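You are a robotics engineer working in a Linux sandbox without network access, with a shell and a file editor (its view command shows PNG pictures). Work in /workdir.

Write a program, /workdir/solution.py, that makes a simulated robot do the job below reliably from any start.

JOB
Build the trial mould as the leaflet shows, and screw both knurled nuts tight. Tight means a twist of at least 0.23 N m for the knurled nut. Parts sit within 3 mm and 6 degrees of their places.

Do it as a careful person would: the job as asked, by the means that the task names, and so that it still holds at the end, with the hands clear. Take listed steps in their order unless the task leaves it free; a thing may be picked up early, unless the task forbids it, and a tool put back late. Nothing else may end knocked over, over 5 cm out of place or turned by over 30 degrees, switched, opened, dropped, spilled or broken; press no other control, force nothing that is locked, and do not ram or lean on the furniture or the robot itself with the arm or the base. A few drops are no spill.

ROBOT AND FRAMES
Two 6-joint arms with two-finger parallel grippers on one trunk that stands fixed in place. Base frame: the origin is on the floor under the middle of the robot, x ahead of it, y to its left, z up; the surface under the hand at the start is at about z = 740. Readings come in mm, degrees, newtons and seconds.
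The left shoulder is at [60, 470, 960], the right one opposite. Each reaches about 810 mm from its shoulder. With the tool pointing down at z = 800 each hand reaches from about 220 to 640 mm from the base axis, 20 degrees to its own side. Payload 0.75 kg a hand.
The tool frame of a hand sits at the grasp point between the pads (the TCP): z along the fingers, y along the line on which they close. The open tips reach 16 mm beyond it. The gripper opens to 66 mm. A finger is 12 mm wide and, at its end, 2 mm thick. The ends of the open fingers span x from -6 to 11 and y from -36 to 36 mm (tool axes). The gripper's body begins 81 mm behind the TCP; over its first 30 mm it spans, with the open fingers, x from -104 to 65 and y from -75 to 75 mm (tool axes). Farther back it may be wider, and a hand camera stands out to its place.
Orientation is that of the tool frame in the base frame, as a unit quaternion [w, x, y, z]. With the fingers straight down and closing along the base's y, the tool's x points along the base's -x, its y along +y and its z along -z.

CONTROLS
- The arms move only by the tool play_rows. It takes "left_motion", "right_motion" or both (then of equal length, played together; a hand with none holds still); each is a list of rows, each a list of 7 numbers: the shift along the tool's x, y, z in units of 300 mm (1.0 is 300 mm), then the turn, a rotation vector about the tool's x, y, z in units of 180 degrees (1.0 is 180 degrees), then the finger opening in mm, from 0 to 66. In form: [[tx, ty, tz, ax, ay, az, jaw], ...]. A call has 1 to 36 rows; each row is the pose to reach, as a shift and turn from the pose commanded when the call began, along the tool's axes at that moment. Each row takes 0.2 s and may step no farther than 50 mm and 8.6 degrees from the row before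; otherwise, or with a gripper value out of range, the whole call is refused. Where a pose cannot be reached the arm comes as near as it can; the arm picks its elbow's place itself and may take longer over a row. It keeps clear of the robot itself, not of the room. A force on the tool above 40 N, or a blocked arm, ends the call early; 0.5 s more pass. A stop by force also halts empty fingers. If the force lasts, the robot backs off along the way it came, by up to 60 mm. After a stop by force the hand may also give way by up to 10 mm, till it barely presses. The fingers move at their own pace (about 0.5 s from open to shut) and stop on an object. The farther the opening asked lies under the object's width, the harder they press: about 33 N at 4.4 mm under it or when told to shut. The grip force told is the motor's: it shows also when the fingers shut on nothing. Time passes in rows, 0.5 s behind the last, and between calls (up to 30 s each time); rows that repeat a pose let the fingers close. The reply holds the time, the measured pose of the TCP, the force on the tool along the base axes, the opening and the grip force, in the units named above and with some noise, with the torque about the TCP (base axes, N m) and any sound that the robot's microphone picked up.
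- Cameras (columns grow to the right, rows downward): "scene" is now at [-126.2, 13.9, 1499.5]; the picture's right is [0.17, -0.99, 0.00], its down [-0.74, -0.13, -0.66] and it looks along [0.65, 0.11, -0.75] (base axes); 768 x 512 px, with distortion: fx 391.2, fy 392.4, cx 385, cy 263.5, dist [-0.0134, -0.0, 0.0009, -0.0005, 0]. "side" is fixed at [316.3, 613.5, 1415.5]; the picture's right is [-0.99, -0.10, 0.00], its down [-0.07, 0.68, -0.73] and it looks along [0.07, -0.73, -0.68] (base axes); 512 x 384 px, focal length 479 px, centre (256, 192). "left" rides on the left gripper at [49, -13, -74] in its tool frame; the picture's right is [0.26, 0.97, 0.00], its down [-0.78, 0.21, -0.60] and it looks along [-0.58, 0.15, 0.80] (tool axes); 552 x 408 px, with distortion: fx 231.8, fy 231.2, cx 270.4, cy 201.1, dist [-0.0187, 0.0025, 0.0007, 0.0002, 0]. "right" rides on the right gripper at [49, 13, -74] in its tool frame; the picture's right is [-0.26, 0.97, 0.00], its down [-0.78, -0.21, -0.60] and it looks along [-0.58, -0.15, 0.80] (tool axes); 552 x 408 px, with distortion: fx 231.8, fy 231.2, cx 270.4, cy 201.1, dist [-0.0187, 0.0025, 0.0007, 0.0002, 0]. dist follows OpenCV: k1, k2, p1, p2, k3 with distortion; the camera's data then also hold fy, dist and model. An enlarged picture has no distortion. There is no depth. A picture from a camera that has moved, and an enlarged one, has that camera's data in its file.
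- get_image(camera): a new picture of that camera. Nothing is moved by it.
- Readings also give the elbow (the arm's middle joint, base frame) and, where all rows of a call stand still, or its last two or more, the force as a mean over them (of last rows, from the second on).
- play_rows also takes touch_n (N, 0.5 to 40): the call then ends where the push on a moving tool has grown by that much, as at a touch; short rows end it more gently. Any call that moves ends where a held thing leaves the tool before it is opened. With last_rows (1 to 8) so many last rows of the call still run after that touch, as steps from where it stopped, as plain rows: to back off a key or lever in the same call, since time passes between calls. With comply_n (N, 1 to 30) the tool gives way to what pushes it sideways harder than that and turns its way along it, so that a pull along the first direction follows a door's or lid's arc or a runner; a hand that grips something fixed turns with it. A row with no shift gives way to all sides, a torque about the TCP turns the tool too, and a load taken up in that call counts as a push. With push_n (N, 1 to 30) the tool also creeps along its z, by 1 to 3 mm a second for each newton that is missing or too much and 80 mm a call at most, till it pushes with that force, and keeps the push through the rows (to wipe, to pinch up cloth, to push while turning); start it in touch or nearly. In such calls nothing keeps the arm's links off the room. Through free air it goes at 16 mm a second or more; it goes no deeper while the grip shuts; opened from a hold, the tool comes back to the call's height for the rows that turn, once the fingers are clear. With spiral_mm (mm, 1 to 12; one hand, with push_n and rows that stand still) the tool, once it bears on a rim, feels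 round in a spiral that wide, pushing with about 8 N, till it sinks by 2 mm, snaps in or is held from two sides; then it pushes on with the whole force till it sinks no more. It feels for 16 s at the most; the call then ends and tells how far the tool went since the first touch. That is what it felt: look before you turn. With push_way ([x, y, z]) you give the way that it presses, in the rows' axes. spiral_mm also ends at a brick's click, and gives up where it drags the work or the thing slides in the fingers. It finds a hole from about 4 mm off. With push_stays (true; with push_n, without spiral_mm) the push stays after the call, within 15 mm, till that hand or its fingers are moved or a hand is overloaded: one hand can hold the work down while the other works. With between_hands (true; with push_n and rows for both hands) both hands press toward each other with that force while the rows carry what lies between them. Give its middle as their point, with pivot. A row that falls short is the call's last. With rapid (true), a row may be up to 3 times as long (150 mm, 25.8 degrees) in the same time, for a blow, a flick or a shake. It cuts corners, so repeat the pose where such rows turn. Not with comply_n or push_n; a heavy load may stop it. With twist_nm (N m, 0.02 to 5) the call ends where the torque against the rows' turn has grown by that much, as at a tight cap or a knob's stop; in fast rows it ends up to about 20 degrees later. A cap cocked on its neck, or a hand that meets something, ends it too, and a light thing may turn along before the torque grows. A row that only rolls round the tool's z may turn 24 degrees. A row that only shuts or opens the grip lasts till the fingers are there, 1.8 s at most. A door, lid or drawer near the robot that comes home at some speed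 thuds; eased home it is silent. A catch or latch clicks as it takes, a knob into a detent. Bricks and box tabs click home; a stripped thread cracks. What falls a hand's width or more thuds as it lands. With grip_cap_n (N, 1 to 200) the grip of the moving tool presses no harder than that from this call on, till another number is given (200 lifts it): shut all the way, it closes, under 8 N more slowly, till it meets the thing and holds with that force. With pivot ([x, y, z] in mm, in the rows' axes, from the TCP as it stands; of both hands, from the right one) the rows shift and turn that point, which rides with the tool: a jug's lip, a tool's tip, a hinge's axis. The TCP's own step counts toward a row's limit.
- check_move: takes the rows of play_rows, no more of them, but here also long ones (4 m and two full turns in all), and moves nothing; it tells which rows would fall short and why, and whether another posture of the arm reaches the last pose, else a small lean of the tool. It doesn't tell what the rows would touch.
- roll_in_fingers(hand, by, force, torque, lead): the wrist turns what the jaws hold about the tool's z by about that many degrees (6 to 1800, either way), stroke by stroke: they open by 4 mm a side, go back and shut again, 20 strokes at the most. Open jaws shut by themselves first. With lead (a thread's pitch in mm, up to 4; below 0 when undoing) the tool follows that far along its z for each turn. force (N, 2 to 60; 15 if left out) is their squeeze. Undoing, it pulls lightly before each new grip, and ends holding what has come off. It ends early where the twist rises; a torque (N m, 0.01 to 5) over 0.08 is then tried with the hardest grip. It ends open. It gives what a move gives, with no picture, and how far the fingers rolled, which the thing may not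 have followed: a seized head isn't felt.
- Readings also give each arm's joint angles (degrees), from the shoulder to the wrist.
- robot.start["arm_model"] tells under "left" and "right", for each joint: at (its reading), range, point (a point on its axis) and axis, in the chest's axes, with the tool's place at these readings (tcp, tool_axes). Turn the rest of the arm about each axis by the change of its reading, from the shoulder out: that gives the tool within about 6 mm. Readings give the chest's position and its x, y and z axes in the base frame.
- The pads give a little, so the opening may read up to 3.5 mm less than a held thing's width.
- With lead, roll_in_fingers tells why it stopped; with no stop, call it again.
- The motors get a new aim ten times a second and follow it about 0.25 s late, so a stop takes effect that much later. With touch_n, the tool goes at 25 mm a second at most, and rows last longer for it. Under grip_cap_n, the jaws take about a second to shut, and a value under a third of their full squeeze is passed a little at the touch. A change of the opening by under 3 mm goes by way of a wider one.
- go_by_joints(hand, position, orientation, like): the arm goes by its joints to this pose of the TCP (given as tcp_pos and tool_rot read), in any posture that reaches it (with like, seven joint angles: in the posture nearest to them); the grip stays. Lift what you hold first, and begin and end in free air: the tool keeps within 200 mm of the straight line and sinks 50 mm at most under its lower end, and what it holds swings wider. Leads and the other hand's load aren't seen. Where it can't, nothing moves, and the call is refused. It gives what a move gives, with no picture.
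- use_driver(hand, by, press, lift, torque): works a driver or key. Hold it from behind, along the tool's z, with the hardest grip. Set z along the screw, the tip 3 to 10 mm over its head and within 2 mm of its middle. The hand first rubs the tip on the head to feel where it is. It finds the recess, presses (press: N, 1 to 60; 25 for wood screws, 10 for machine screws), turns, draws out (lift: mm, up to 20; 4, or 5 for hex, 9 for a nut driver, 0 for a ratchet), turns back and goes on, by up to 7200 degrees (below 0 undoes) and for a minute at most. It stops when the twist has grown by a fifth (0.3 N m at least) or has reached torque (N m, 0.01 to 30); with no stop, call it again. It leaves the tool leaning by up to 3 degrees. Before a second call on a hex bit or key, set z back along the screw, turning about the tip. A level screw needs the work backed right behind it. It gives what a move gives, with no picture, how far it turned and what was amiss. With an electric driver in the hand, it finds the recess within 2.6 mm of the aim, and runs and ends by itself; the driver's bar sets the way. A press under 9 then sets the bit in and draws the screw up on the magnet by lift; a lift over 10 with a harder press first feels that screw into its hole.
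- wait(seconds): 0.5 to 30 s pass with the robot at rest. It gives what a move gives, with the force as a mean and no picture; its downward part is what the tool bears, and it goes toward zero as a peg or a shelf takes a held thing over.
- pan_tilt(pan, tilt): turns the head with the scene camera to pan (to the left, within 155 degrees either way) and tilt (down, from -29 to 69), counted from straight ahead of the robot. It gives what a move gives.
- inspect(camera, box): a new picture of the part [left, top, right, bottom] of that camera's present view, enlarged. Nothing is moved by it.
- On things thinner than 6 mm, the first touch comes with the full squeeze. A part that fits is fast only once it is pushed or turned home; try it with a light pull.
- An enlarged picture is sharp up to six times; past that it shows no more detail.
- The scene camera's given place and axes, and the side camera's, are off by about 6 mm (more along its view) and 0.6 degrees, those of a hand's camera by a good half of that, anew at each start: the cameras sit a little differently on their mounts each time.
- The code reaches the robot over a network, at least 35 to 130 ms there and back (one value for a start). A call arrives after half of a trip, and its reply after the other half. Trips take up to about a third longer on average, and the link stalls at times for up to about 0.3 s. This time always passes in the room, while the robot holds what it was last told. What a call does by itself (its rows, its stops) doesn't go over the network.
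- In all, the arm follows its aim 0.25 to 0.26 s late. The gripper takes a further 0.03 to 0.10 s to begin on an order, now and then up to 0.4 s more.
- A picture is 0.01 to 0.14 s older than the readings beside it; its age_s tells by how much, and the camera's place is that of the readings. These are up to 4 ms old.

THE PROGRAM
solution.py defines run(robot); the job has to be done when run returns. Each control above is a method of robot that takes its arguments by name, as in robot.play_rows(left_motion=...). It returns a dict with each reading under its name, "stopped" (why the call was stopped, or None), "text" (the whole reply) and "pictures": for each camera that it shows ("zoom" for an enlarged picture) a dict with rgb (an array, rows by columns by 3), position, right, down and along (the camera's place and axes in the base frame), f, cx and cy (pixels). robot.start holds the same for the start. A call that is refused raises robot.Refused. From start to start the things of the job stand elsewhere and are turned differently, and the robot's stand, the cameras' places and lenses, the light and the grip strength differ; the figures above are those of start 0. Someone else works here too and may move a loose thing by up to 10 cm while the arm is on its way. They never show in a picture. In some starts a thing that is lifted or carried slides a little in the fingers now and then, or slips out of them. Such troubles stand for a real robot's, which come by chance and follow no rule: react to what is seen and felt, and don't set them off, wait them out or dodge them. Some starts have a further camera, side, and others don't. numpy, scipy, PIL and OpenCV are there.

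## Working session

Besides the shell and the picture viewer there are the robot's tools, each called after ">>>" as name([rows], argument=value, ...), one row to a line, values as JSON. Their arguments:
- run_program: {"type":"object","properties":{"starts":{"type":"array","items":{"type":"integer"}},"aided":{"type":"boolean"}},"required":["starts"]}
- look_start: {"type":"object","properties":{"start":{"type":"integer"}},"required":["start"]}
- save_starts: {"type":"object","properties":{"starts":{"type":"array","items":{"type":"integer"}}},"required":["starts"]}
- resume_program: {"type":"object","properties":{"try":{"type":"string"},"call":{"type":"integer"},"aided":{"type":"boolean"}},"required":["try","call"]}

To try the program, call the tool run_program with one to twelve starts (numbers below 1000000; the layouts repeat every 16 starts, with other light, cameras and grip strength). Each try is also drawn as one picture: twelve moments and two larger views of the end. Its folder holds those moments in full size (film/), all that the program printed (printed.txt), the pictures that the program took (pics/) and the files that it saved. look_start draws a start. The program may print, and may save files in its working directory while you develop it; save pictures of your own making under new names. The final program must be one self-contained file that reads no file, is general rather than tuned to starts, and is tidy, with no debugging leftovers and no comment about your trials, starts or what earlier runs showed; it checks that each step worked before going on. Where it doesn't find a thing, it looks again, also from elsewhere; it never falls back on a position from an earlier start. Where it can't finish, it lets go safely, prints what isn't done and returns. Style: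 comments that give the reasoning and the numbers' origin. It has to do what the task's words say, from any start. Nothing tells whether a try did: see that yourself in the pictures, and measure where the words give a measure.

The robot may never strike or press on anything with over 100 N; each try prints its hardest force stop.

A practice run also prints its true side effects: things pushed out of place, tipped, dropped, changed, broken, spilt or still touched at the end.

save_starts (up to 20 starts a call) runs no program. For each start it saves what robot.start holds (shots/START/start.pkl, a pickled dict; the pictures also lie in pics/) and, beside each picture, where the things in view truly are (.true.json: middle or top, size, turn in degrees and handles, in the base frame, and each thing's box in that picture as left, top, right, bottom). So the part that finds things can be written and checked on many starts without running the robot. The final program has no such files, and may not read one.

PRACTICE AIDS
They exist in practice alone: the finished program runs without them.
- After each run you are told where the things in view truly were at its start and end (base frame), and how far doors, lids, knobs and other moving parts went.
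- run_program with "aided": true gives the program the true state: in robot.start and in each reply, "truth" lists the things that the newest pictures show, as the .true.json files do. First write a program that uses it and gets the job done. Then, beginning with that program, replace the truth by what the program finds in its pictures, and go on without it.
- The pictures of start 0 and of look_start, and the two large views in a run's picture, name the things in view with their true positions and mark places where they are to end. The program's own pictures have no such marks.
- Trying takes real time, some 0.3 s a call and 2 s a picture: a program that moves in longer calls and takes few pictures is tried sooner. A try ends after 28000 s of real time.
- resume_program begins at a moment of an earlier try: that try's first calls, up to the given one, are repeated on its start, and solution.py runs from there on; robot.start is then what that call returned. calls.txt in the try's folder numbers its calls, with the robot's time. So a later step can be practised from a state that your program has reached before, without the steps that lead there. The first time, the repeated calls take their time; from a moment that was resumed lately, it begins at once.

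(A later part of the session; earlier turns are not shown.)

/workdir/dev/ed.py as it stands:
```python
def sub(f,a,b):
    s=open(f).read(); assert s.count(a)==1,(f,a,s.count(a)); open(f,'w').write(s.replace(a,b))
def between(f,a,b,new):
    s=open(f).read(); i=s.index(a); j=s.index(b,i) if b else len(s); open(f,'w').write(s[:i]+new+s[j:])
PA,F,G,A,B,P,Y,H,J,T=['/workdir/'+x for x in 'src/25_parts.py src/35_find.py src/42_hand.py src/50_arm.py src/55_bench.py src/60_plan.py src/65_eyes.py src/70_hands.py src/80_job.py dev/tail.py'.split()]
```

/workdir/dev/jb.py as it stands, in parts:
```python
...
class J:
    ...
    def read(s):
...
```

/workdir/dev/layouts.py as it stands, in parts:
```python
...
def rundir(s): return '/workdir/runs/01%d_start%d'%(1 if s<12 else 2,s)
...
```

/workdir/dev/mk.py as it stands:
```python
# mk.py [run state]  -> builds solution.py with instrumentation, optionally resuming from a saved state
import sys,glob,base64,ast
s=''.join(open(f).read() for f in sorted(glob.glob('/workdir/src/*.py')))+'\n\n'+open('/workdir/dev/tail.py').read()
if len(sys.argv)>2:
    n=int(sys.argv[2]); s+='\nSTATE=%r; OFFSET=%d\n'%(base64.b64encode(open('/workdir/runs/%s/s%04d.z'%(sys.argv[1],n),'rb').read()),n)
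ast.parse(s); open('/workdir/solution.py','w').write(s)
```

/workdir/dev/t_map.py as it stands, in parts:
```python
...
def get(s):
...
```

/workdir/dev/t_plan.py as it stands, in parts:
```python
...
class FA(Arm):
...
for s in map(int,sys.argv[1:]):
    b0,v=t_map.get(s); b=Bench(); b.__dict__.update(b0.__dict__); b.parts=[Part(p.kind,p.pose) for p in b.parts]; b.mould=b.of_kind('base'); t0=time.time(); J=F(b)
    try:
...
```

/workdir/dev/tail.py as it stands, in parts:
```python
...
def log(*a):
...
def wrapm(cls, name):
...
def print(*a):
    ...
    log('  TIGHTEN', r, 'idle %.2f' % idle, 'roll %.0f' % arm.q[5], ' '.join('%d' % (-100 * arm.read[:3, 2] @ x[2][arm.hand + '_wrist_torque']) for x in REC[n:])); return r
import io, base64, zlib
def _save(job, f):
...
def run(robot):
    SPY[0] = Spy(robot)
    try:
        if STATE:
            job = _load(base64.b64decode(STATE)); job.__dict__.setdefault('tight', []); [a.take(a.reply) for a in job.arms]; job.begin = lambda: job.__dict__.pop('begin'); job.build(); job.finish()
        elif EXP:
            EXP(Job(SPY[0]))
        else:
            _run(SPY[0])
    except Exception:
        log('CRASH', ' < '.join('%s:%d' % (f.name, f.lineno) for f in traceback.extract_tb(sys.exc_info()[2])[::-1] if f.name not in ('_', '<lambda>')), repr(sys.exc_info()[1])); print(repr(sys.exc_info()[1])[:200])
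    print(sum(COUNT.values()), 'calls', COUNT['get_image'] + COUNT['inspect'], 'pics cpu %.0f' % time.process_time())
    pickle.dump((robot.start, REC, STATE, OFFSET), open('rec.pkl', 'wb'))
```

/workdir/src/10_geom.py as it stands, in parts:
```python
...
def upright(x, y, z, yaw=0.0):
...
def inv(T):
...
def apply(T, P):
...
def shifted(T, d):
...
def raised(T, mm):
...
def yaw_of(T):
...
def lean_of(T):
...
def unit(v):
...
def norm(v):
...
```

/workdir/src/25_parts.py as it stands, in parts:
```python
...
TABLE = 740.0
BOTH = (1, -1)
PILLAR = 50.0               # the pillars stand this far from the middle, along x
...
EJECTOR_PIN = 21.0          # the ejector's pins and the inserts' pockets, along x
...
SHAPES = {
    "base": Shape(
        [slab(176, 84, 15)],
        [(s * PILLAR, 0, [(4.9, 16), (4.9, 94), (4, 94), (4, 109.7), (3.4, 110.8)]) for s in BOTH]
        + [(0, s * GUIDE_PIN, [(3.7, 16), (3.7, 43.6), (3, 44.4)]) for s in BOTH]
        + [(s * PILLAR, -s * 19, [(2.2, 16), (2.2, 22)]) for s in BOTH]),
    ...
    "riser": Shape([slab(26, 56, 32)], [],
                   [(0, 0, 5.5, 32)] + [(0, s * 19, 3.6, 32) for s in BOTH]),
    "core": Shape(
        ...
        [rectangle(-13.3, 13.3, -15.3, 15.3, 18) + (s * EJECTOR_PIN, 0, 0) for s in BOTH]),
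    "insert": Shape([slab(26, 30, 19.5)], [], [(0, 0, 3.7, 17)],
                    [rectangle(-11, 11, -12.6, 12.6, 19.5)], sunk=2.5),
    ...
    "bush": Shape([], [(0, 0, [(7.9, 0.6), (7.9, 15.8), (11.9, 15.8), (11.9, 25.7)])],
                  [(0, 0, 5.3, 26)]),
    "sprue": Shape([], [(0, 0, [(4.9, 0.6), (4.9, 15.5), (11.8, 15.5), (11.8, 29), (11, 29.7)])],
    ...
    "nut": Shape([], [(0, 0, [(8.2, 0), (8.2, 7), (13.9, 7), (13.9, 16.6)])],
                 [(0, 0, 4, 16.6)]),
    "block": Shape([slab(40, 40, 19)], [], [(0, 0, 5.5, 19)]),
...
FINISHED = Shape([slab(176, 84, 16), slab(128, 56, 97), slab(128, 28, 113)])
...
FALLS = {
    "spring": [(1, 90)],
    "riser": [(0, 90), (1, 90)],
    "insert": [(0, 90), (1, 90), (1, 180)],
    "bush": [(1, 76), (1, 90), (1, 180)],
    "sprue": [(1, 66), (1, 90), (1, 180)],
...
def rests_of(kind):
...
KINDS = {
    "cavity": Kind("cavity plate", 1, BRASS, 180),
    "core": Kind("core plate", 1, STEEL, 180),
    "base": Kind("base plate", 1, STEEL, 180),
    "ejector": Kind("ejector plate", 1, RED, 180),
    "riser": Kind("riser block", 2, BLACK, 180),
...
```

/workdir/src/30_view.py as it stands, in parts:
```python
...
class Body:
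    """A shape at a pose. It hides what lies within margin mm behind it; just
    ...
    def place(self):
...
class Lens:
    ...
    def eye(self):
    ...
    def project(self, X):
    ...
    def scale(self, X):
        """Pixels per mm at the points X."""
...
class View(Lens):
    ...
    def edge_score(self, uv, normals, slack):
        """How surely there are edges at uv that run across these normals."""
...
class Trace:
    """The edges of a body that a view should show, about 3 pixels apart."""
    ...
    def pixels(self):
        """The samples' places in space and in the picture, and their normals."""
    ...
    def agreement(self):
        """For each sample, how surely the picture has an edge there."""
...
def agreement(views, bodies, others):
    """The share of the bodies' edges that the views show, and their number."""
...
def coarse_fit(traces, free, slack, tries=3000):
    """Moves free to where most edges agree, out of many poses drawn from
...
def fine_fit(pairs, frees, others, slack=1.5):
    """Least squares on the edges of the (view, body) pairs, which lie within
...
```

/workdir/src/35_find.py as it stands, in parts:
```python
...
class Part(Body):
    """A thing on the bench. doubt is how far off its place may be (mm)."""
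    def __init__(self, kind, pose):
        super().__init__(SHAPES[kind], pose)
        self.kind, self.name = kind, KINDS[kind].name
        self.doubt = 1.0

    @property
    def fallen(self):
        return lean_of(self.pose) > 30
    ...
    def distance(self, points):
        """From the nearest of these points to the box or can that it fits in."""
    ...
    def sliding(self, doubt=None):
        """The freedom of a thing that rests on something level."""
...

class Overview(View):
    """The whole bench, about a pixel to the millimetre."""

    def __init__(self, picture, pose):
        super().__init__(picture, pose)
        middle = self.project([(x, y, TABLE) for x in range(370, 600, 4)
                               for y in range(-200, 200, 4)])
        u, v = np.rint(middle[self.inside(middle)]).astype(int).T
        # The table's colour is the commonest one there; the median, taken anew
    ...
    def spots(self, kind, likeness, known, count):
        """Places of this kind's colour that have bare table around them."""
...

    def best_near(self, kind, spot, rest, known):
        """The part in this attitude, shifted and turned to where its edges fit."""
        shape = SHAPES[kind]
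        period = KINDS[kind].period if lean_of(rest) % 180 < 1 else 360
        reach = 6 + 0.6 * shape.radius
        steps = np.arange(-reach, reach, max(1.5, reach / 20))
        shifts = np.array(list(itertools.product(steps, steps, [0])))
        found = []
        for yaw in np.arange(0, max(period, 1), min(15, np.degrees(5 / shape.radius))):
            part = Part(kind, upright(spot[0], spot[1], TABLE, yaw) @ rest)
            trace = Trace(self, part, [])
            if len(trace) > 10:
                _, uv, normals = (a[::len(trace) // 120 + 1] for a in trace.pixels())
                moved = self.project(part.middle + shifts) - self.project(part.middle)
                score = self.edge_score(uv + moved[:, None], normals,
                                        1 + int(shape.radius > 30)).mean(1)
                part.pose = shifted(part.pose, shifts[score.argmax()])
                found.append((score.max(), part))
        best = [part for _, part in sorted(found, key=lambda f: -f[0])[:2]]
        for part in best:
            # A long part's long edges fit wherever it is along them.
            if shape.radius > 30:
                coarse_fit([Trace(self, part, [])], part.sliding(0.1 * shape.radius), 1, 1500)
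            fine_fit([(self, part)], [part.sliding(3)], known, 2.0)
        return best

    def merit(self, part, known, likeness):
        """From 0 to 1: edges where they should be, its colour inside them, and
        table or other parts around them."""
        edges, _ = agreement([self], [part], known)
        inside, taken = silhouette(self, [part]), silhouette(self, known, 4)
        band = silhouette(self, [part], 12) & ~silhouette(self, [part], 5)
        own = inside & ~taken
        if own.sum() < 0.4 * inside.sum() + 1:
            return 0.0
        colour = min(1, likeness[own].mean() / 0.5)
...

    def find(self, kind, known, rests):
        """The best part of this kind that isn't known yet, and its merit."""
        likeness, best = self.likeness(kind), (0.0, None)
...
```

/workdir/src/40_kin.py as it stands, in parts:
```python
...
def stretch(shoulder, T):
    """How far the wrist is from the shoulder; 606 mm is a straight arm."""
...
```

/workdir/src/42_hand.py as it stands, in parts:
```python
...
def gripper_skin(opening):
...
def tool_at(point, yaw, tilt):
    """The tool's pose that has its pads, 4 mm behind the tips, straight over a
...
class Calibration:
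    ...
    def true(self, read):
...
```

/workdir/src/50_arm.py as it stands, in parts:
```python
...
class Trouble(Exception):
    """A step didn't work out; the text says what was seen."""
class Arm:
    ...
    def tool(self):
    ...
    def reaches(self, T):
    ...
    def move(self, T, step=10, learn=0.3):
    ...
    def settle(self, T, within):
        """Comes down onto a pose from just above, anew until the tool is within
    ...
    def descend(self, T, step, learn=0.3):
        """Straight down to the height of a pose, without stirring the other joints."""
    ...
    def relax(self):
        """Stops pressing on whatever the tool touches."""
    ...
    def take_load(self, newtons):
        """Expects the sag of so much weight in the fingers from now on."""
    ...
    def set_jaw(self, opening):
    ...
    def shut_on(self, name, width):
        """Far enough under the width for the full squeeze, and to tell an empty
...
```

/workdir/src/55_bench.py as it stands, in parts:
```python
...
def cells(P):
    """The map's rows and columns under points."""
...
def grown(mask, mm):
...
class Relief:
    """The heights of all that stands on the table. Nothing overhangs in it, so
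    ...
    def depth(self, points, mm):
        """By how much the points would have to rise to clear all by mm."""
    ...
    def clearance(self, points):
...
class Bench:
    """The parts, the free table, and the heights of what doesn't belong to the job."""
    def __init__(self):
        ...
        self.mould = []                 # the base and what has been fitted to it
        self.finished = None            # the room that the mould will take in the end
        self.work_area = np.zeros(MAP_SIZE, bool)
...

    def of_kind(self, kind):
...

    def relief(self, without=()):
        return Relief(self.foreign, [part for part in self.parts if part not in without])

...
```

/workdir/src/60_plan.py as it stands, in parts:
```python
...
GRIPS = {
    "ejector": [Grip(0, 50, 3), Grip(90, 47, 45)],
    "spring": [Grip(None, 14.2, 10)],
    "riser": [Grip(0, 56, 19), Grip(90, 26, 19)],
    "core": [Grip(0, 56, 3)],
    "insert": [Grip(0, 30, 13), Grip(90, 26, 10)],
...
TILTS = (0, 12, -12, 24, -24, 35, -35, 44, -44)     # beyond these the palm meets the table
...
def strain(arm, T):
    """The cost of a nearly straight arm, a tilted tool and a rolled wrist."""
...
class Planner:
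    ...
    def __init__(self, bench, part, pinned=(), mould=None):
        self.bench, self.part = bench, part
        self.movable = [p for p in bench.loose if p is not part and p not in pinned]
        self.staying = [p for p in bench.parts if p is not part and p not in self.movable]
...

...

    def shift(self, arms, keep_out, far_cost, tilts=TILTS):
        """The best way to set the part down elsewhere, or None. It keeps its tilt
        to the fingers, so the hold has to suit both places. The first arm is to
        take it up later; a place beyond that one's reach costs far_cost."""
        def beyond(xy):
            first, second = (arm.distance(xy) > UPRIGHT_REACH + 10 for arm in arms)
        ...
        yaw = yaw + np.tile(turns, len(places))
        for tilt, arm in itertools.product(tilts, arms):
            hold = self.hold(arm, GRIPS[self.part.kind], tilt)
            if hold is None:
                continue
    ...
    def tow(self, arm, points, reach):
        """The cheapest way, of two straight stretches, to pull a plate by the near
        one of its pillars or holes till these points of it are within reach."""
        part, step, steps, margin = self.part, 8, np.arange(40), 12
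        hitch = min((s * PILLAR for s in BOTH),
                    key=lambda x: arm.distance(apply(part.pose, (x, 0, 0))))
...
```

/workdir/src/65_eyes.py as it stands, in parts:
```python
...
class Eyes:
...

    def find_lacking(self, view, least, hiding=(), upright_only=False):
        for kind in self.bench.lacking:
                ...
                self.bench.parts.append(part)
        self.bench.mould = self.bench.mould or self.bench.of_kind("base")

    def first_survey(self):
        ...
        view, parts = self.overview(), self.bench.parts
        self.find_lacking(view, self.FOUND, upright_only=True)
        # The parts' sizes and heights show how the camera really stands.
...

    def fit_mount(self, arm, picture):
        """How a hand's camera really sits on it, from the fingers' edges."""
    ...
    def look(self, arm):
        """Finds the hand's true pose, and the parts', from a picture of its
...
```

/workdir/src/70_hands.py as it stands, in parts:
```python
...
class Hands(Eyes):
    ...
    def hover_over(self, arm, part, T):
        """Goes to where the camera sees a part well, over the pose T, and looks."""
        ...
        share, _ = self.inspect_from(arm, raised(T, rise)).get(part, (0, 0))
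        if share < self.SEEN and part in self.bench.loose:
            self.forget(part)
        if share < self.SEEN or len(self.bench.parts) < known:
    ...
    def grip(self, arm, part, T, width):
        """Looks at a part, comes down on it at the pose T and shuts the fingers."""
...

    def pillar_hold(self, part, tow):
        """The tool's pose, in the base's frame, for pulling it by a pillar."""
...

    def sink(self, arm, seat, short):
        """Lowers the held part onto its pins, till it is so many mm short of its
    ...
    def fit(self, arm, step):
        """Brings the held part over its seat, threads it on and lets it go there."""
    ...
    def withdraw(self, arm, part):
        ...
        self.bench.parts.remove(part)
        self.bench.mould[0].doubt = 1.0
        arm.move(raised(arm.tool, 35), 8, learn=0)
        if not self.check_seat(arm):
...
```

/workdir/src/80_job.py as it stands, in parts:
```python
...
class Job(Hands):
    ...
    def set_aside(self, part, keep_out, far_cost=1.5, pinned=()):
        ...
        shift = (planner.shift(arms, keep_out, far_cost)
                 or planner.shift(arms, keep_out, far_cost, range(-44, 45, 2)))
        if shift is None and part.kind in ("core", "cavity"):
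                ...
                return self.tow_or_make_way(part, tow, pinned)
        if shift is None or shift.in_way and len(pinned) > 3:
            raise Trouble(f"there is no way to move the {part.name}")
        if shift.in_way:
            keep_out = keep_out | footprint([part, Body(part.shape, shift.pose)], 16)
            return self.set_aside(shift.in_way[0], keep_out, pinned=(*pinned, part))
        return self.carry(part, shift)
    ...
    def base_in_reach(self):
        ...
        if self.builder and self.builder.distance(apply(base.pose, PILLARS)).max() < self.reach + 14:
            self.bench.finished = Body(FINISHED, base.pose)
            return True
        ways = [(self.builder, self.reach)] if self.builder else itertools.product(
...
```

View /tmp/a.png

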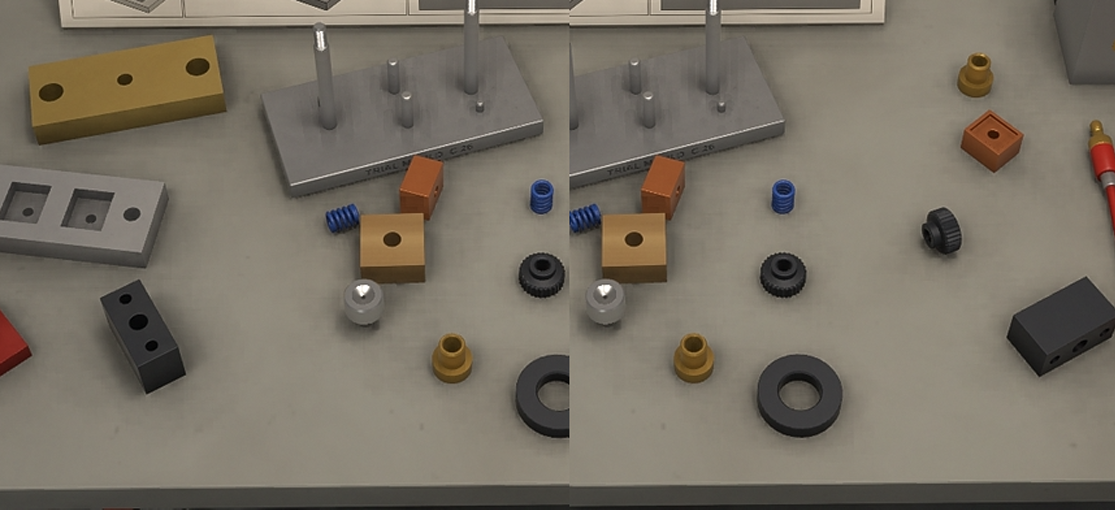

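```bash
cd /workdir; sed -n '/^class Shape/,/    def hides/p' src/20_shape.py; sed -n '/^class Trace/,/    def pixels/p' src/30_view.py; grep -n "^class \|    def " src/30_view.py | tr '\n' ' '
```

```text
class Shape:
    """Blocks (two rectangles, joined) and turned pieces (x, y, [(r, z), ...]
    from the bottom up), with further edges: circles (x, y, r, z) and
    rectangles. The top sunk mm of a block hide nothing.
    """

    SPACING = 0.5                       # mm between the samples of an edge

    def __init__(self, blocks=(), turned=(), circles=(), rectangles=(), sunk=0.0):
        lines, circles, cylinders = [], list(circles), []
        self.barrels, self.planes, self.solids = [], [], list(blocks)
        for corners in [b[i:i + 4] for b in blocks for i in (0, 4)] + list(rectangles):
            lines += zip(corners, np.roll(corners, 1, 0))
        for corners in blocks:
            lines += zip(corners[:4], corners[4:])
            lowered = corners - np.repeat([[0, 0, 0], [0, 0, sunk]], 4, 0)
            self.planes.append(np.unique(ConvexHull(lowered).equations.round(6), axis=0))
        for x, y, profile in turned:
            circles += [(x, y, r, z) for r, z in profile]
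            for (r0, z0), (r1, z1) in zip(profile, profile[1:]):
                if z1 > z0:
                    cylinders.append((x, y, min(r0, r1), z0, z1))
                    self.solids.append(np.vstack([circle(x, y, r0, z0, 16),
                                                  circle(x, y, r1, z1, 16)]))
                if r0 == r1:
                    self.barrels.append((x, y, r0, z0, z1))
        edges = [self._line(*ends) for ends in lines] + [self._circle(*c) for c in circles]
        self.cylinders = np.array(cylinders, float).reshape(-1, 5)
        self.points = np.vstack([p for p, _ in edges])
        self.tangents = np.vstack([t for _, t in edges])
        self.corners = np.vstack(self.solids)
        self.low, self.high = self.corners.min(0), self.corners.max(0)
        self.middle = (self.low + self.high) / 2
        self.radius = norm(self.corners - self.middle).max()

    def _line(self, a, b):
        a, b = np.array(a, float), np.array(b, float)
        n = max(2, int(norm(b - a) / self.SPACING))
        s = (np.arange(n) + 0.5) / n
        return a + s[:, None] * (b - a), np.tile(unit(b - a), (n, 1))

    def _circle(self, x, y, r, z):
        points = circle(x, y, r, z, max(24, int(2 * np.pi * r / self.SPACING)))
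        return points, np.cross([0, 0, 1], points - (x, y, z)) / r

    def edges(self, eye):
        """Edge samples and their tangents, with the cylinders' outlines as
        they are seen from eye."""
        edges = [(self.points, self.tangents)]
        for x, y, r, z0, z1 in self.barrels:
            d = np.hypot(eye[0] - x, eye[1] - y)
            if d > 1.05 * r:
                towards = np.arctan2(eye[1] - y, eye[0] - x)
                for a in towards + np.array([1, -1]) * np.arccos(r / d):
                    p = (x + r * np.cos(a), y + r * np.sin(a))
                    edges.append(self._line(p + (z0,), p + (z1,)))
        return np.vstack([p for p, _ in edges]), np.vstack([t for _, t in edges])

    def hides(self, P, eye, grow):
class Trace:
    """The edges of a body that a view should show, about 3 pixels apart."""

    def __init__(self, view, body, others):
        self.view, self.body = view, body
        P, T = body.shape.edges(apply(inv(body.pose), view.eye))
        X = apply(body.pose, P)
        uv = view.project(X)
        length = norm(view.project(apply(body.pose, P + Shape.SPACING * T)) - uv)
        length = np.minimum(length, 3.0) * view.inside(uv, 4)
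        keep = np.diff(np.floor(np.cumsum(length) / 3.0), prepend=0) > 0
        solid = Body(body.shape, body.pose)
        keep[keep] = ~hidden_by([solid] + [b for b in others if b is not body],
                                X[keep], view.eye)
        self.P, self.T = P[keep], T[keep]

    def __len__(self):
        return len(self.P)

    def pixels(self):
7:class Body: 11:    def __init__(self, shape, pose, margin=-0.25): 15:    def place(self): 19:    def middle(self): 29:class Lens: 32:    def __init__(self, picture, pose): 40:    def eye(self): 43:    def project(self, X): 55:    def inside(self, uv, border=2): 58:    def scale(self, X): 66:class View(Lens): 72:    def __init__(self, picture, pose): 78:    def colours(self, uv): 87:    def edge_maps(self, slack): 107:    def edge_score(self, uv, normals, slack): 114:    def edges_near(self, uv, normals, reach): 149:class Trace: 152:    def __init__(self, view, body, others): 165:    def __len__(self): 168:    def pixels(self): 175:    def motion(self, about): 181:    def agreement(self): 199:class Free: 204:    def __init__(self, members, about, spread, axes=np.eye(3)): 212:    def sign(self, trace): 216:    def move(self, by): 
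```

```bash
cd /workdir; python - <<'E'
import sys; sys.path.insert(0,'dev')
from ed import *
sub(PA,'''[(0, 0, 5.5, 32)] + [(0, s * 19, 3.6, 32) for s in BOTH]),''','''[(0, y, r, z) for y, r in ((-19, 3.6), (0, 5.5), (19, 3.6)) for z in (0, 32)]),''')
sub(PA,"[(0, 0, 3.7, 17)],","[(0, 0, 3.7, 0), (0, 0, 3.7, 17)],")
sub(PA,"[(0, 0, 5.3, 26)]","[(0, 0, 5.3, 0.6), (0, 0, 5.3, 26)]")
sub(PA,"[(0, 0, 4, 16.6)]","[(0, 0, 4, 0), (0, 0, 4, 16.6)]")
s=open(F).read(); i=s.index('    def best_near('); j=s.index('    def merit('); s=s[:i]+s[j:]
k=s.index('class Overview(View)')
s=s[:k]+'''def best_near(view, kind, spot, rest, known):
    """Parts in this attitude near a spot, shifted and turned to where their edges fit."""
    shape, askew = SHAPES[kind], lean_of(rest) % 180 > 1
    reach = 6 + 0.6 * shape.radius
    steps = np.arange(-reach, reach, max(1.5, reach / 20))
    shifts = np.array(list(itertools.product(steps, steps, [0])))
    slack = 1 + int(shape.radius > 30 or view.scale(spot) > 1.5)
    found = []
    for yaw in np.arange(0, 360 if askew else max(KINDS[kind].period, 1),
                         min(15, np.degrees(5 / shape.radius))):
        part = Part(kind, upright(spot[0], spot[1], TABLE, yaw) @ rest)
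        trace = Trace(view, part, [])
        if len(trace) > 10:
            _, uv, normals = (a[::len(trace) // 120 + 1] for a in trace.pixels())
            moved = view.project(part.middle + shifts) - view.project(part.middle)
            score = view.edge_score(uv + moved[:, None], normals, slack).mean(1)
            part.pose = shifted(part.pose, shifts[score.argmax()])
            found.append((score.max(), part))
    best = [part for _, part in sorted(found, key=lambda f: -f[0])[:4 if askew else 2]]
    for part in best:
        # A long part's long edges fit wherever it is along them.
        if shape.radius > 30:
            coarse_fit([Trace(view, part, [])], part.sliding(0.1 * shape.radius), 1, 1500)
        fine_fit([(view, part)], [part.sliding(3)], known, 2.0)
    return best


'''+s[k:]
open(F,'w').write(s)
between(F,'    def find(self',None,'''    def find(self, kind, known, rests, vacant):
        """The best part of this kind that isn't known yet, and its merit. It is
        looked for in these attitudes, where the function vacant allows."""
        likeness, best = self.likeness(kind), (0.0, None)
        for spot in filter(vacant, self.spots(kind, likeness, known, 8)):
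            for rest in rests:
                for part in best_near(self, kind, spot, rest, known):
                    # In doubt, it is taken to be upright.
                    merit = self.merit(part, known, likeness) * (0.9 if part.fallen else 1)
                    best = max(best, (merit, part), key=lambda b: b[0])
            if best[0] > 0.62:
                break
        return best
''')
sub(F,'''        self.doubt = 1.0

''','''        self.doubt = 1.0
        self.strayed = False    # found anew, so perhaps not the way up it seems to be

''')
sub(B,'''    def relief(self''','''    def vacant(self, point):
        """Whether no other thing, such as a hose's brass end, was seen there."""
        return self.foreign is None or not self.foreign[cells(point)]

    def relief(self''')
between(Y,'    def find_lacking(','''        self.bench.mould = self.bench.mould or''','''    def find_lacking(self, view, least, hiding=()):
        """Adds the lacking parts that an overview shows with at least this merit.
        Till the bench is charted, nothing has been touched or can have fallen."""
        bench, later = self.bench, self.bench.foreign is not None
        for kind in bench.lacking:
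            known, rests = bench.parts + list(hiding), rests_of(kind) if later else [np.eye(4)]
            merit, part = view.find(kind, known, rests, bench.vacant)
            if merit and any(m.kind == kind and norm(m.middle - part.middle) < 4
                             for m in self.mirages):
                merit, part = view.find(kind, known + [part], rests, bench.vacant)
            if merit > least:
                part.doubt, part.strayed = 2.0, later and kind in FALLS
                bench.parts.append(part)
''')
sub(Y,"self.bench.mould = self.bench.mould or self.bench.of_kind","bench.mould = bench.mould or bench.of_kind")
sub(Y,", upright_only=True)",")")
sub(Y,'''    def fit_mount(''','''    def lies_otherwise(self, part, view, others):
        """Tries a part's other attitudes on a close view, and takes a clearly
        better one. An edge speaks for an attitude if it agrees by over SEEN."""
        others = [body for body in others if body is not part]

        def evidence(rival):
            share, count = agreement([view], [rival], others)
            return (share - self.SEEN) * count

        rivals = [rival for rest in rests_of(part.kind)
                  for rival in best_near(view, part.kind, part.middle, rest, others)]
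        best = max(rivals, key=evidence, default=part)
        if (best.pose[:3, 2] @ part.pose[:3, 2] > 0.99
                or evidence(best) < max(10, 1.1 * evidence(part))):
            return False
        part.pose = best.pose
        return True

    def fit_mount(''')
sub(H,'''        if share < self.SEEN and part in self.bench.loose:
''','''        if part.strayed and self.lies_otherwise(part, arm.view, arm.in_view):
            if part not in self.bench.parts:
                self.bench.parts.append(part)
            raise Trouble(f"the {part.name} lies another way than it seemed to")
        if share < self.SEEN and part in self.bench.loose:
''')
sub(J,'''        if shift is None or shift.in_way and len(pinned) > 3:
            raise Trouble(f"there is no way to move the {part.name}")
''','''        if shift is None or shift.in_way and len(pinned) > 3:
            if part in self.bench.stuck:
                raise Trouble(f"there is no way to move the {part.name}")
            return self.bench.stuck.append(part)
''')
sub(J,'''            self.bench.finished = Body(FINISHED, base.pose)
''','''            self.bench.finished = Body(FINISHED, base.pose)
''')
sub(B,'''        self.finished = None ''','''        self.stuck = []                 # loose parts that plans have to go round, for now
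        self.finished = None ''')
sub(P,"if p is not part and p not in pinned]","if p not in (part, *pinned, *bench.stuck)]")
sub(H,'''        self.bench.mould[0].doubt = 1.0
        arm.move(raised(arm.tool, 35)''','''        self.bench.stuck.clear()
        self.bench.mould[0].doubt = 1.0
        arm.move(raised(arm.tool, 35)''')
sub(T,"job.__dict__.setdefault('tight', []);","job.bench.__dict__.setdefault('stuck', []); [p.__dict__.setdefault('strayed', False) for p in job.bench.parts];")
sub(T,"import io, base64","""@wrapm(Eyes, 'lies_otherwise')
def _(old, self, part, *a):
    b = lean_of(part.pose); r = old(self, part, *a); log('  attitude', part.kind, r, '%d>%d' % (b, lean_of(part.pose))); return r
import io, base64""")
E
sed -i 's/Part(p.kind,p.pose) for p in b.parts\]; /Part(p.kind,p.pose) for p in b.parts]; b.stuck=[]; /' dev/t_plan.py; cat dev/t_map.py | head -30; ls /tmp/*.pkl shots 2>/dev/null | head -30 | tr '\n' ' '
```

```text
import sys; sys.path.insert(0,'/workdir/dev')
from common import *
from layouts import rundir
g=use(globals(),'55')
def get(s):
    f=f'/tmp/found{s}.pkl'
    o=pickle.load(open(rundir(s)+'/out.pkl','rb')); p=joined(*o['tiles']); v=Overview(p,told_pose(p))
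    if not os.path.exists(f):
        known=[]
        for k,K in KINDS.items():
            for i in range(K.count): known.append(v.find(k,known)[1])
        fr=Free([v],v.eye,np.array([6,6,8,.5,.5,.5]))
        for it in range(2): fine_fit([(v,b) for b in known],[fr]+[b.sliding(15) for b in known],known,1.0)
        pickle.dump((v.pose,[(b.kind,b.pose) for b in known]),open(f,'wb'))
    v.pose,L=pickle.load(open(f,'rb')); b=Bench(); b.parts=[Part(*l) for l in L]; b.mould=b.of_kind('base'); b.chart(v)
    return b,v
def show(b,keep=None):
    H=b.relief().grown[0]; im=np.full(H.shape+(3,),255,np.uint8); im[b.free]=(200,255,200)
    if keep is not None: im[keep]=(255,220,170)
    im[H>0]=np.c_[H[H>0],np.full((H>0).sum(),60),255-H[H>0]]
    for s in(1,-1): cv2.circle(im,(700+s*470,-40),545,(150,150,150),2)
    return im[::-1,::-1][100:720,220:1180].copy()
if __name__=='__main__':
    ims=[]
    for s in map(int,sys.argv[1:]):
        b,v=get(s); im=show(b); cv2.putText(im,str(s),(5,40),0,1.4,(0,0,0),3); ims.append(im)
    mont(ims,4,'/tmp/a.png',0.48)
/tmp/cal.pkl /tmp/found0.pkl /tmp/found1.pkl /tmp/found10.pkl /tmp/found11.pkl /tmp/found12.pkl /tmp/found13.pkl /tmp/found14.pkl /tmp/found15.pkl /tmp/found2.pkl /tmp/found3.pkl /tmp/found4.pkl /tmp/found5.pkl /tmp/found6.pkl /tmp/found7.pkl /tmp/found8.pkl /tmp/found9.pkl /tmp/looks_015_start1.pkl /tmp/looks_015_start14.pkl /tmp/looks_015_start2.pkl /tmp/poses0.pkl  shots: 0 1 10 11 12 13 14 
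```

```bash
cd /workdir; (python dev/t_plan.py 5 10 > /tmp/p1.txt 2>&1 &) ; python dev/t_plan.py 11 2>&1 | tail -3; sleep 20; tail -4 /tmp/p1.txt; python dev/t_map.py 5 10 11
```

```text
11 10s 13 Rring(0,0) Rbush(12,1) Rspri(0,0) TOWRbas200 Lejec(12,4) Rrise(12,1) Rrise(24,2) Rring(0,0) Lcore(24,2) TOWLcav152 Lcavi(24,2) Rbush(12,1) Rspru(12,1) Rnut(24,2) Rnut(44,5)
5 13s 12 Rrise(12,2) Rring(0,1) Rspru(0,1) Rbush(0,1) TOWRbas216 Rspri(0,1) Rring(0,2) Rrise(0,1) Lejec(12,2) Lcore(12,3) Rinse(12,2) Rinse(24,2) TOWLcav128 Lcavi(12,2)
10 8s 5 Rinse(0,1) TOWRbas176 Lejec(0,3) Lrise(0,0) Lcore(0,1) Lcavi(12,1) !! there is no way to move the guide bush
```

View /tmp/a.png

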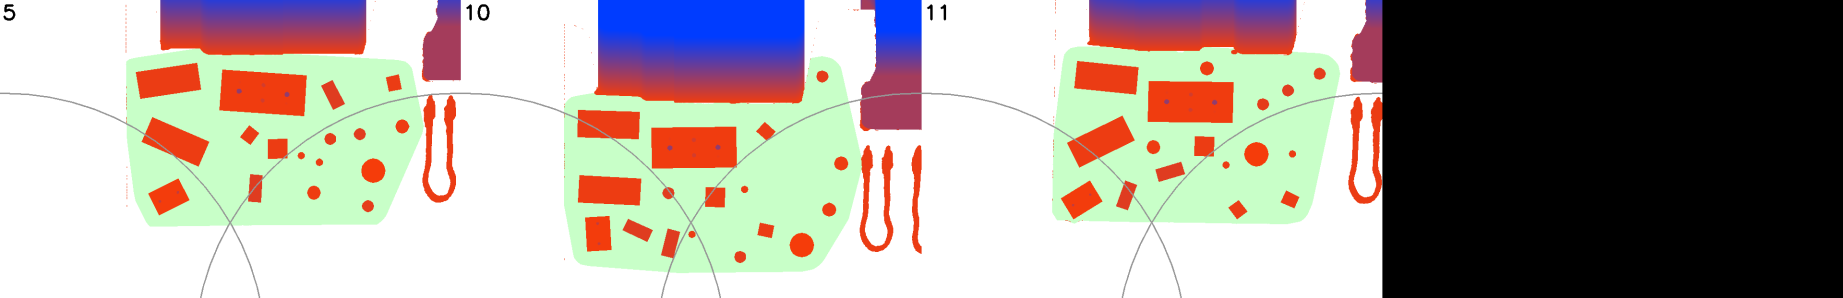

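```bash
cd /workdir; python - <<'E'
import sys; sys.path.insert(0,'dev')
from ed import *
between(H,'    def pillar_hold(','    def sink(','''    def towing_hold(self, part, tow):
        """The tool's pose, in a plate's frame, for pulling it."""
        arm, relief, base = tow.arm, self.bench.relief([part]), part.kind == "base"
        own, points = Relief(self.bench.foreign * 0, [part]), gripper_skin(30 if base else 1)
        hitch, best = apply(part.pose, (tow.hitch, 0, 0)), (np.inf, None)
        way = unit(apply(tow.poses[-1], (tow.hitch, 0, 0)) - hitch)
        # The shut fingers go 7 mm into a hole before they wedge.
        heights = (26, 40, 55) if base else (part.shape.high[2] - 7,)
        for height, tilt, yaw in itertools.product(heights, TILTS, range(0, 360, 10)):
            # A pillar creeps along the pads, so it is best pulled square to them,
            # and held 8 mm farther from the tips than other things.
            T = tool_at(hitch + (0, 0, height), yaw, tilt) @ upright(0, 0, 8 * base)
            poses = [pose @ inv(part.pose) @ T for pose in [part.pose] + tow.poses[::-3]]
            cost = strain(arm, T) + base * (height / 25 + 2 * (1 - abs(way @ T[:3, 1])))
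            if (cost < best[0] and all(map(arm.reaches, poses + [raised(T, 90)]))
                    and not (base and own.depth(apply(T, points), 3) > 0)
                    and all(relief.depth(apply(P, points), 8) <= 0 for P in poses)):
                best = cost, inv(part.pose) @ T
        if best[1] is None:
            raise Trouble(f"there is no way to take hold of the {part.name}")
        return best[1]

    def tow(self, part, tow):
        """Pulls a plate along, with a look and a fresh hold every 80 mm."""
        arm, in_part = tow.arm, self.towing_hold(part, tow)
        pull = self.pull_by_pillar if part.kind == "base" else self.pull_by_hole
        arm.jaw = 30.0
        self.hover_over(arm, part, part.pose @ in_part)
        arm.settle(raised(part.pose @ in_part, 20), 2)
        for poses in np.array_split(tow.poses, (len(tow.poses) + 9) // 10):
            pull(arm, part, in_part, list(poses[1::2]) + [poses[-1]] * 2)
            self.look(arm)
        arm.move(raised(arm.tool, 100 if part.kind == "base" else 30), 12, learn=0)
        part.doubt = max(part.doubt, 2)
        self.look(arm)

    def drag(self, arm, part, in_part, T, learn):
        """Moves the tool, and notes where the plate has followed it to."""
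        arm.move(T, 5, learn)
        end = arm.tool @ inv(in_part)
        self.bench.move(part, upright(end[0, 3], end[1, 3], TABLE, yaw_of(end)), 10)

    def pull_by_pillar(self, arm, part, in_part, poses):
        arm.move(part.pose @ in_part, 6)
        arm.shut_on("pillar", 9.8)
        # The drag of some 13 N holds the soft arm back, and is learnt as sag.
        arm.take_load(1)
        for pose in poses:
            self.drag(arm, part, in_part, pose @ in_part, 0.8)
        arm.take_load(0)
        arm.relax()
        arm.set_jaw(30)

    def pull_by_hole(self, arm, part, in_part, poses):
        """With the shut fingers in the hole, aimed 5 mm too low to keep them there."""
        arm.jaw = 1.0
        arm.settle(raised(part.pose @ in_part, 12), 1.5)
        arm.descend(raised(part.pose @ in_part, -3), 3, learn=0)
        if arm.tool[2, 3] - (part.pose @ in_part)[2, 3] > 4.5:
            raise Trouble(f"the fingers didn't get into the {part.name}'s hole")
        for pose in poses[:-1]:
            self.drag(arm, part, in_part, raised(pose @ in_part, -5), 0)
        arm.relax()
        arm.move(raised(arm.tool, 30), 5, learn=0)

''')
sub(P,'''        one of its pillars or holes till these points of it are within reach."""''','''        one of its pillars, holes or pockets till these points of it are in reach."""''')
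sub(P,"hitch = min((s * PILLAR for s in BOTH),",'hitch = min((s * (EJECTOR_PIN if part.kind == "core" else PILLAR) for s in BOTH),')
E
cat > /tmp/d.py <<'E'
import sys; sys.path.insert(0,'/workdir/dev'); sys.argv=sys.argv[:1]+['10']
src=open('/workdir/dev/t_plan.py').read().split('for s in map')[0]; exec(src)
b0,v=t_map.get(10); b=Bench(); b.__dict__.update(b0.__dict__); b.parts=[Part(p.kind,p.pose) for p in b.parts]; b.mould=b.of_kind('base')
p=max(b.of_kind('bush'),key=lambda p:p.place[0]); arm=FA(-1); print(p.place,arm.distance(p.place))
R=Relief(b.foreign,[]); pts=gripper_skin(34)
for tilt in (12,24,35,44,-12,-24,-35,-44):
    out=[]
    for yaw in range(0,360,10):
        T=tool_at(p.place+(0,0,17.5),yaw,tilt)
        if arm.reaches(T) and arm.reaches(raised(T,40)):
            X=apply(T,pts); d=R.depth(X,1.5); H=R.grown[1.5][cells(X)]; i=np.argmax(TABLE+H-X[:,2]); out.append('%d:%d@%s'%(yaw,d,X[i,:2].round().astype(int)))
    print(tilt,' '.join(sorted(out,key=lambda s:int(s.split(':')[1].split('@')[0]))[:4]))
print([(y,np.argmax(b.foreign[400:,y+700]>0)+500) for y in range(-360,-170,15)])
E
python /tmp/d.py; python - <<'E'
import cv2,pickle,sys
sys.path.insert(0,'/workdir/dev')
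from layouts import rundir
o=pickle.load(open(rundir(10)+'/out.pkl','rb')); cv2.imwrite('/tmp/a.png',o['tiles'][1]['rgb'][:330,:,::-1])
E
```

```text
[ 640.13 -273.9   740.  ] 612.3799984232977
12 170:42@[ 654 -234]
24 220:17@[ 535 -372] 230:17@[ 531 -370] 240:17@[ 537 -380] 250:17@[ 557 -397]
35 180:9@[ 631 -235] 170:26@[ 638 -234] 160:38@[ 645 -234] 220:45@[ 529 -376]
44 170:20@[ 629 -232] 160:36@[ 625 -232] 150:53@[ 630 -229] 230:68@[ 531 -382]
-12 30:85@[ 708 -218] 20:91@[ 714 -224] 10:99@[ 719 -223]
-24 30:13@[ 680 -226] 20:22@[ 682 -220] 40:24@[ 589 -359] 0:28@[ 643 -234]
-35 0:13@[ 635 -235] 350:27@[ 639 -234] 340:39@[ 646 -234] 40:42@[ 584 -363]
-44 350:21@[ 635 -233] 340:35@[ 640 -232] 330:52@[ 635 -226] 50:60@[ 612 -357]
[(-360, np.int64(528)), (-345, np.int64(779)), (-330, np.int64(500)), (-315, np.int64(500)), (-300, np.int64(500)), (-285, np.int64(500)), (-270, np.int64(500)), (-255, np.int64(705)), (-240, np.int64(500)), (-225, np.int64(586)), (-210, np.int64(586)), (-195, np.int64(586)), (-180, np.int64(586))]
```

View /tmp/a.png

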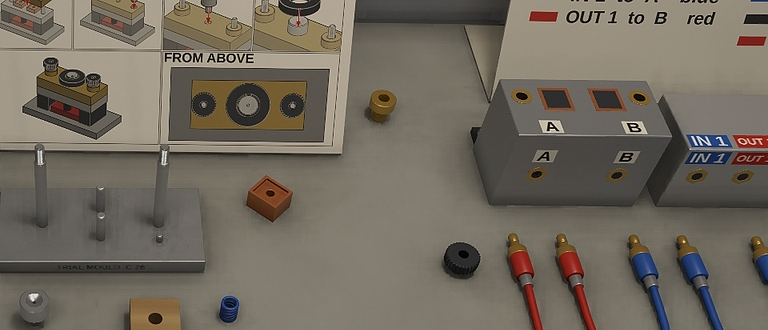

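```bash
cd /workdir; python - <<'E'
s=open('/tmp/d.py').read().split('R=Relief')[0]
exec(s)
R=Relief(b.foreign,[])
for h,play in ((17.5,10),(21,10),(21,7)):
    pts=gripper_skin(24+play); out=[]
    for tilt in range(-44,45,2):
        for yaw in range(0,360,5):
            T=tool_at(p.place+(0,0,h),yaw,tilt)
            if arm.reaches(T) and arm.reaches(raised(T,40)):
                X=apply(T,pts); d=R.depth(X,1.5); H=R.grown[1.5][cells(X)]; i=np.argmax(TABLE+H-X[:,2]); out.append((round(d),R.clearance(X),tilt,yaw,round(stretch(arm.shoulder,T)),pts[i].round().astype(int).tolist(),X[i,:2].round().astype(int).tolist()))
    print(h,play,*sorted(out,key=lambda o:(-o[1],o[0]))[:4],sep='\n')
import json,glob
t=json.load(open(glob.glob('/workdir/shots/10/pics/*scene.true.json')[0])); t=t if isinstance(t,list) else t.get('things',t)
print([(x['name'],x.get('centre') or x.get('middle'),x['size']) for x in t if not any(k in x['name'] for k in 'plate bush nut ring insert riser hose coupler'.split())])
E
```

```text
[ 640.13 -273.9   740.  ] 612.3799984232977
17.5
10
(3, 0, 18, 240, 563, [-108, -36, -93], [540, -375])
(3, 0, 18, 245, 568, [-108, -36, -93], [549, -383])
(4, 0, 16, 245, 572, [70, -4, -66], [655, -233])
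(5, 0, -30, 10, 510, [27, -71, -77], [588, -355])
21
10
(0, 1.5, 18, 240, 563, [-108, -36, -93], [540, -375])
(0, 1.5, 18, 245, 568, [-108, -36, -93], [549, -383])
(1, 0, 16, 245, 572, [70, -4, -66], [655, -233])
(1, 0, 18, 230, 555, [-49, 29, -93], [610, -355])
21
7
(-3, 1.5, 38, 180, 489, [17, -38, -25], [629, -236])
(-1, 1.5, 36, 180, 494, [17, -38, -25], [630, -236])
(0, 1.5, 18, 240, 563, [-108, -36, -93], [540, -375])
(0, 1.5, 18, 245, 568, [-108, -36, -93], [549, -383])
[]
```

```bash
cd /workdir; python - <<'E'
import sys; sys.path.insert(0,'dev')
from ed import *
sub(P,"def shift(self, arms, keep_out, far_cost, tilts=TILTS):","def shift(self, arms, keep_out, far_cost, cramped=False):")
sub(P,'''reach costs far_cost."""''','''reach costs far_cost.
        In a cramped spot, all tilts and grips nearer the part's top are tried."""''')
sub(P,'''        for tilt, arm in itertools.product(tilts, arms):
            hold = self.hold(arm, GRIPS[self.part.kind], tilt)
''','''        tilts, grips = TILTS, GRIPS[self.part.kind]
        if cramped:
            tilts = range(min(TILTS), max(TILTS) + 1, 2)
            grips = grips + [grip._replace(height=grip.height + 3.5) for grip in grips]
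        for tilt, arm in itertools.product(tilts, arms):
            hold = self.hold(arm, grips, tilt)
''')
sub(J,"far_cost, range(-44, 45, 2)))","far_cost, cramped=True))")
E
python dev/t_plan.py 10 2>&1 | tail -3; python dev/mk.py
```

```text
10 8s 7 Rinse(0,1) TOWRbas176 Lejec(0,3) Lrise(0,0) Lcore(0,1) Lcavi(12,1) Rbush(18,6) Lspru(0,0)
```

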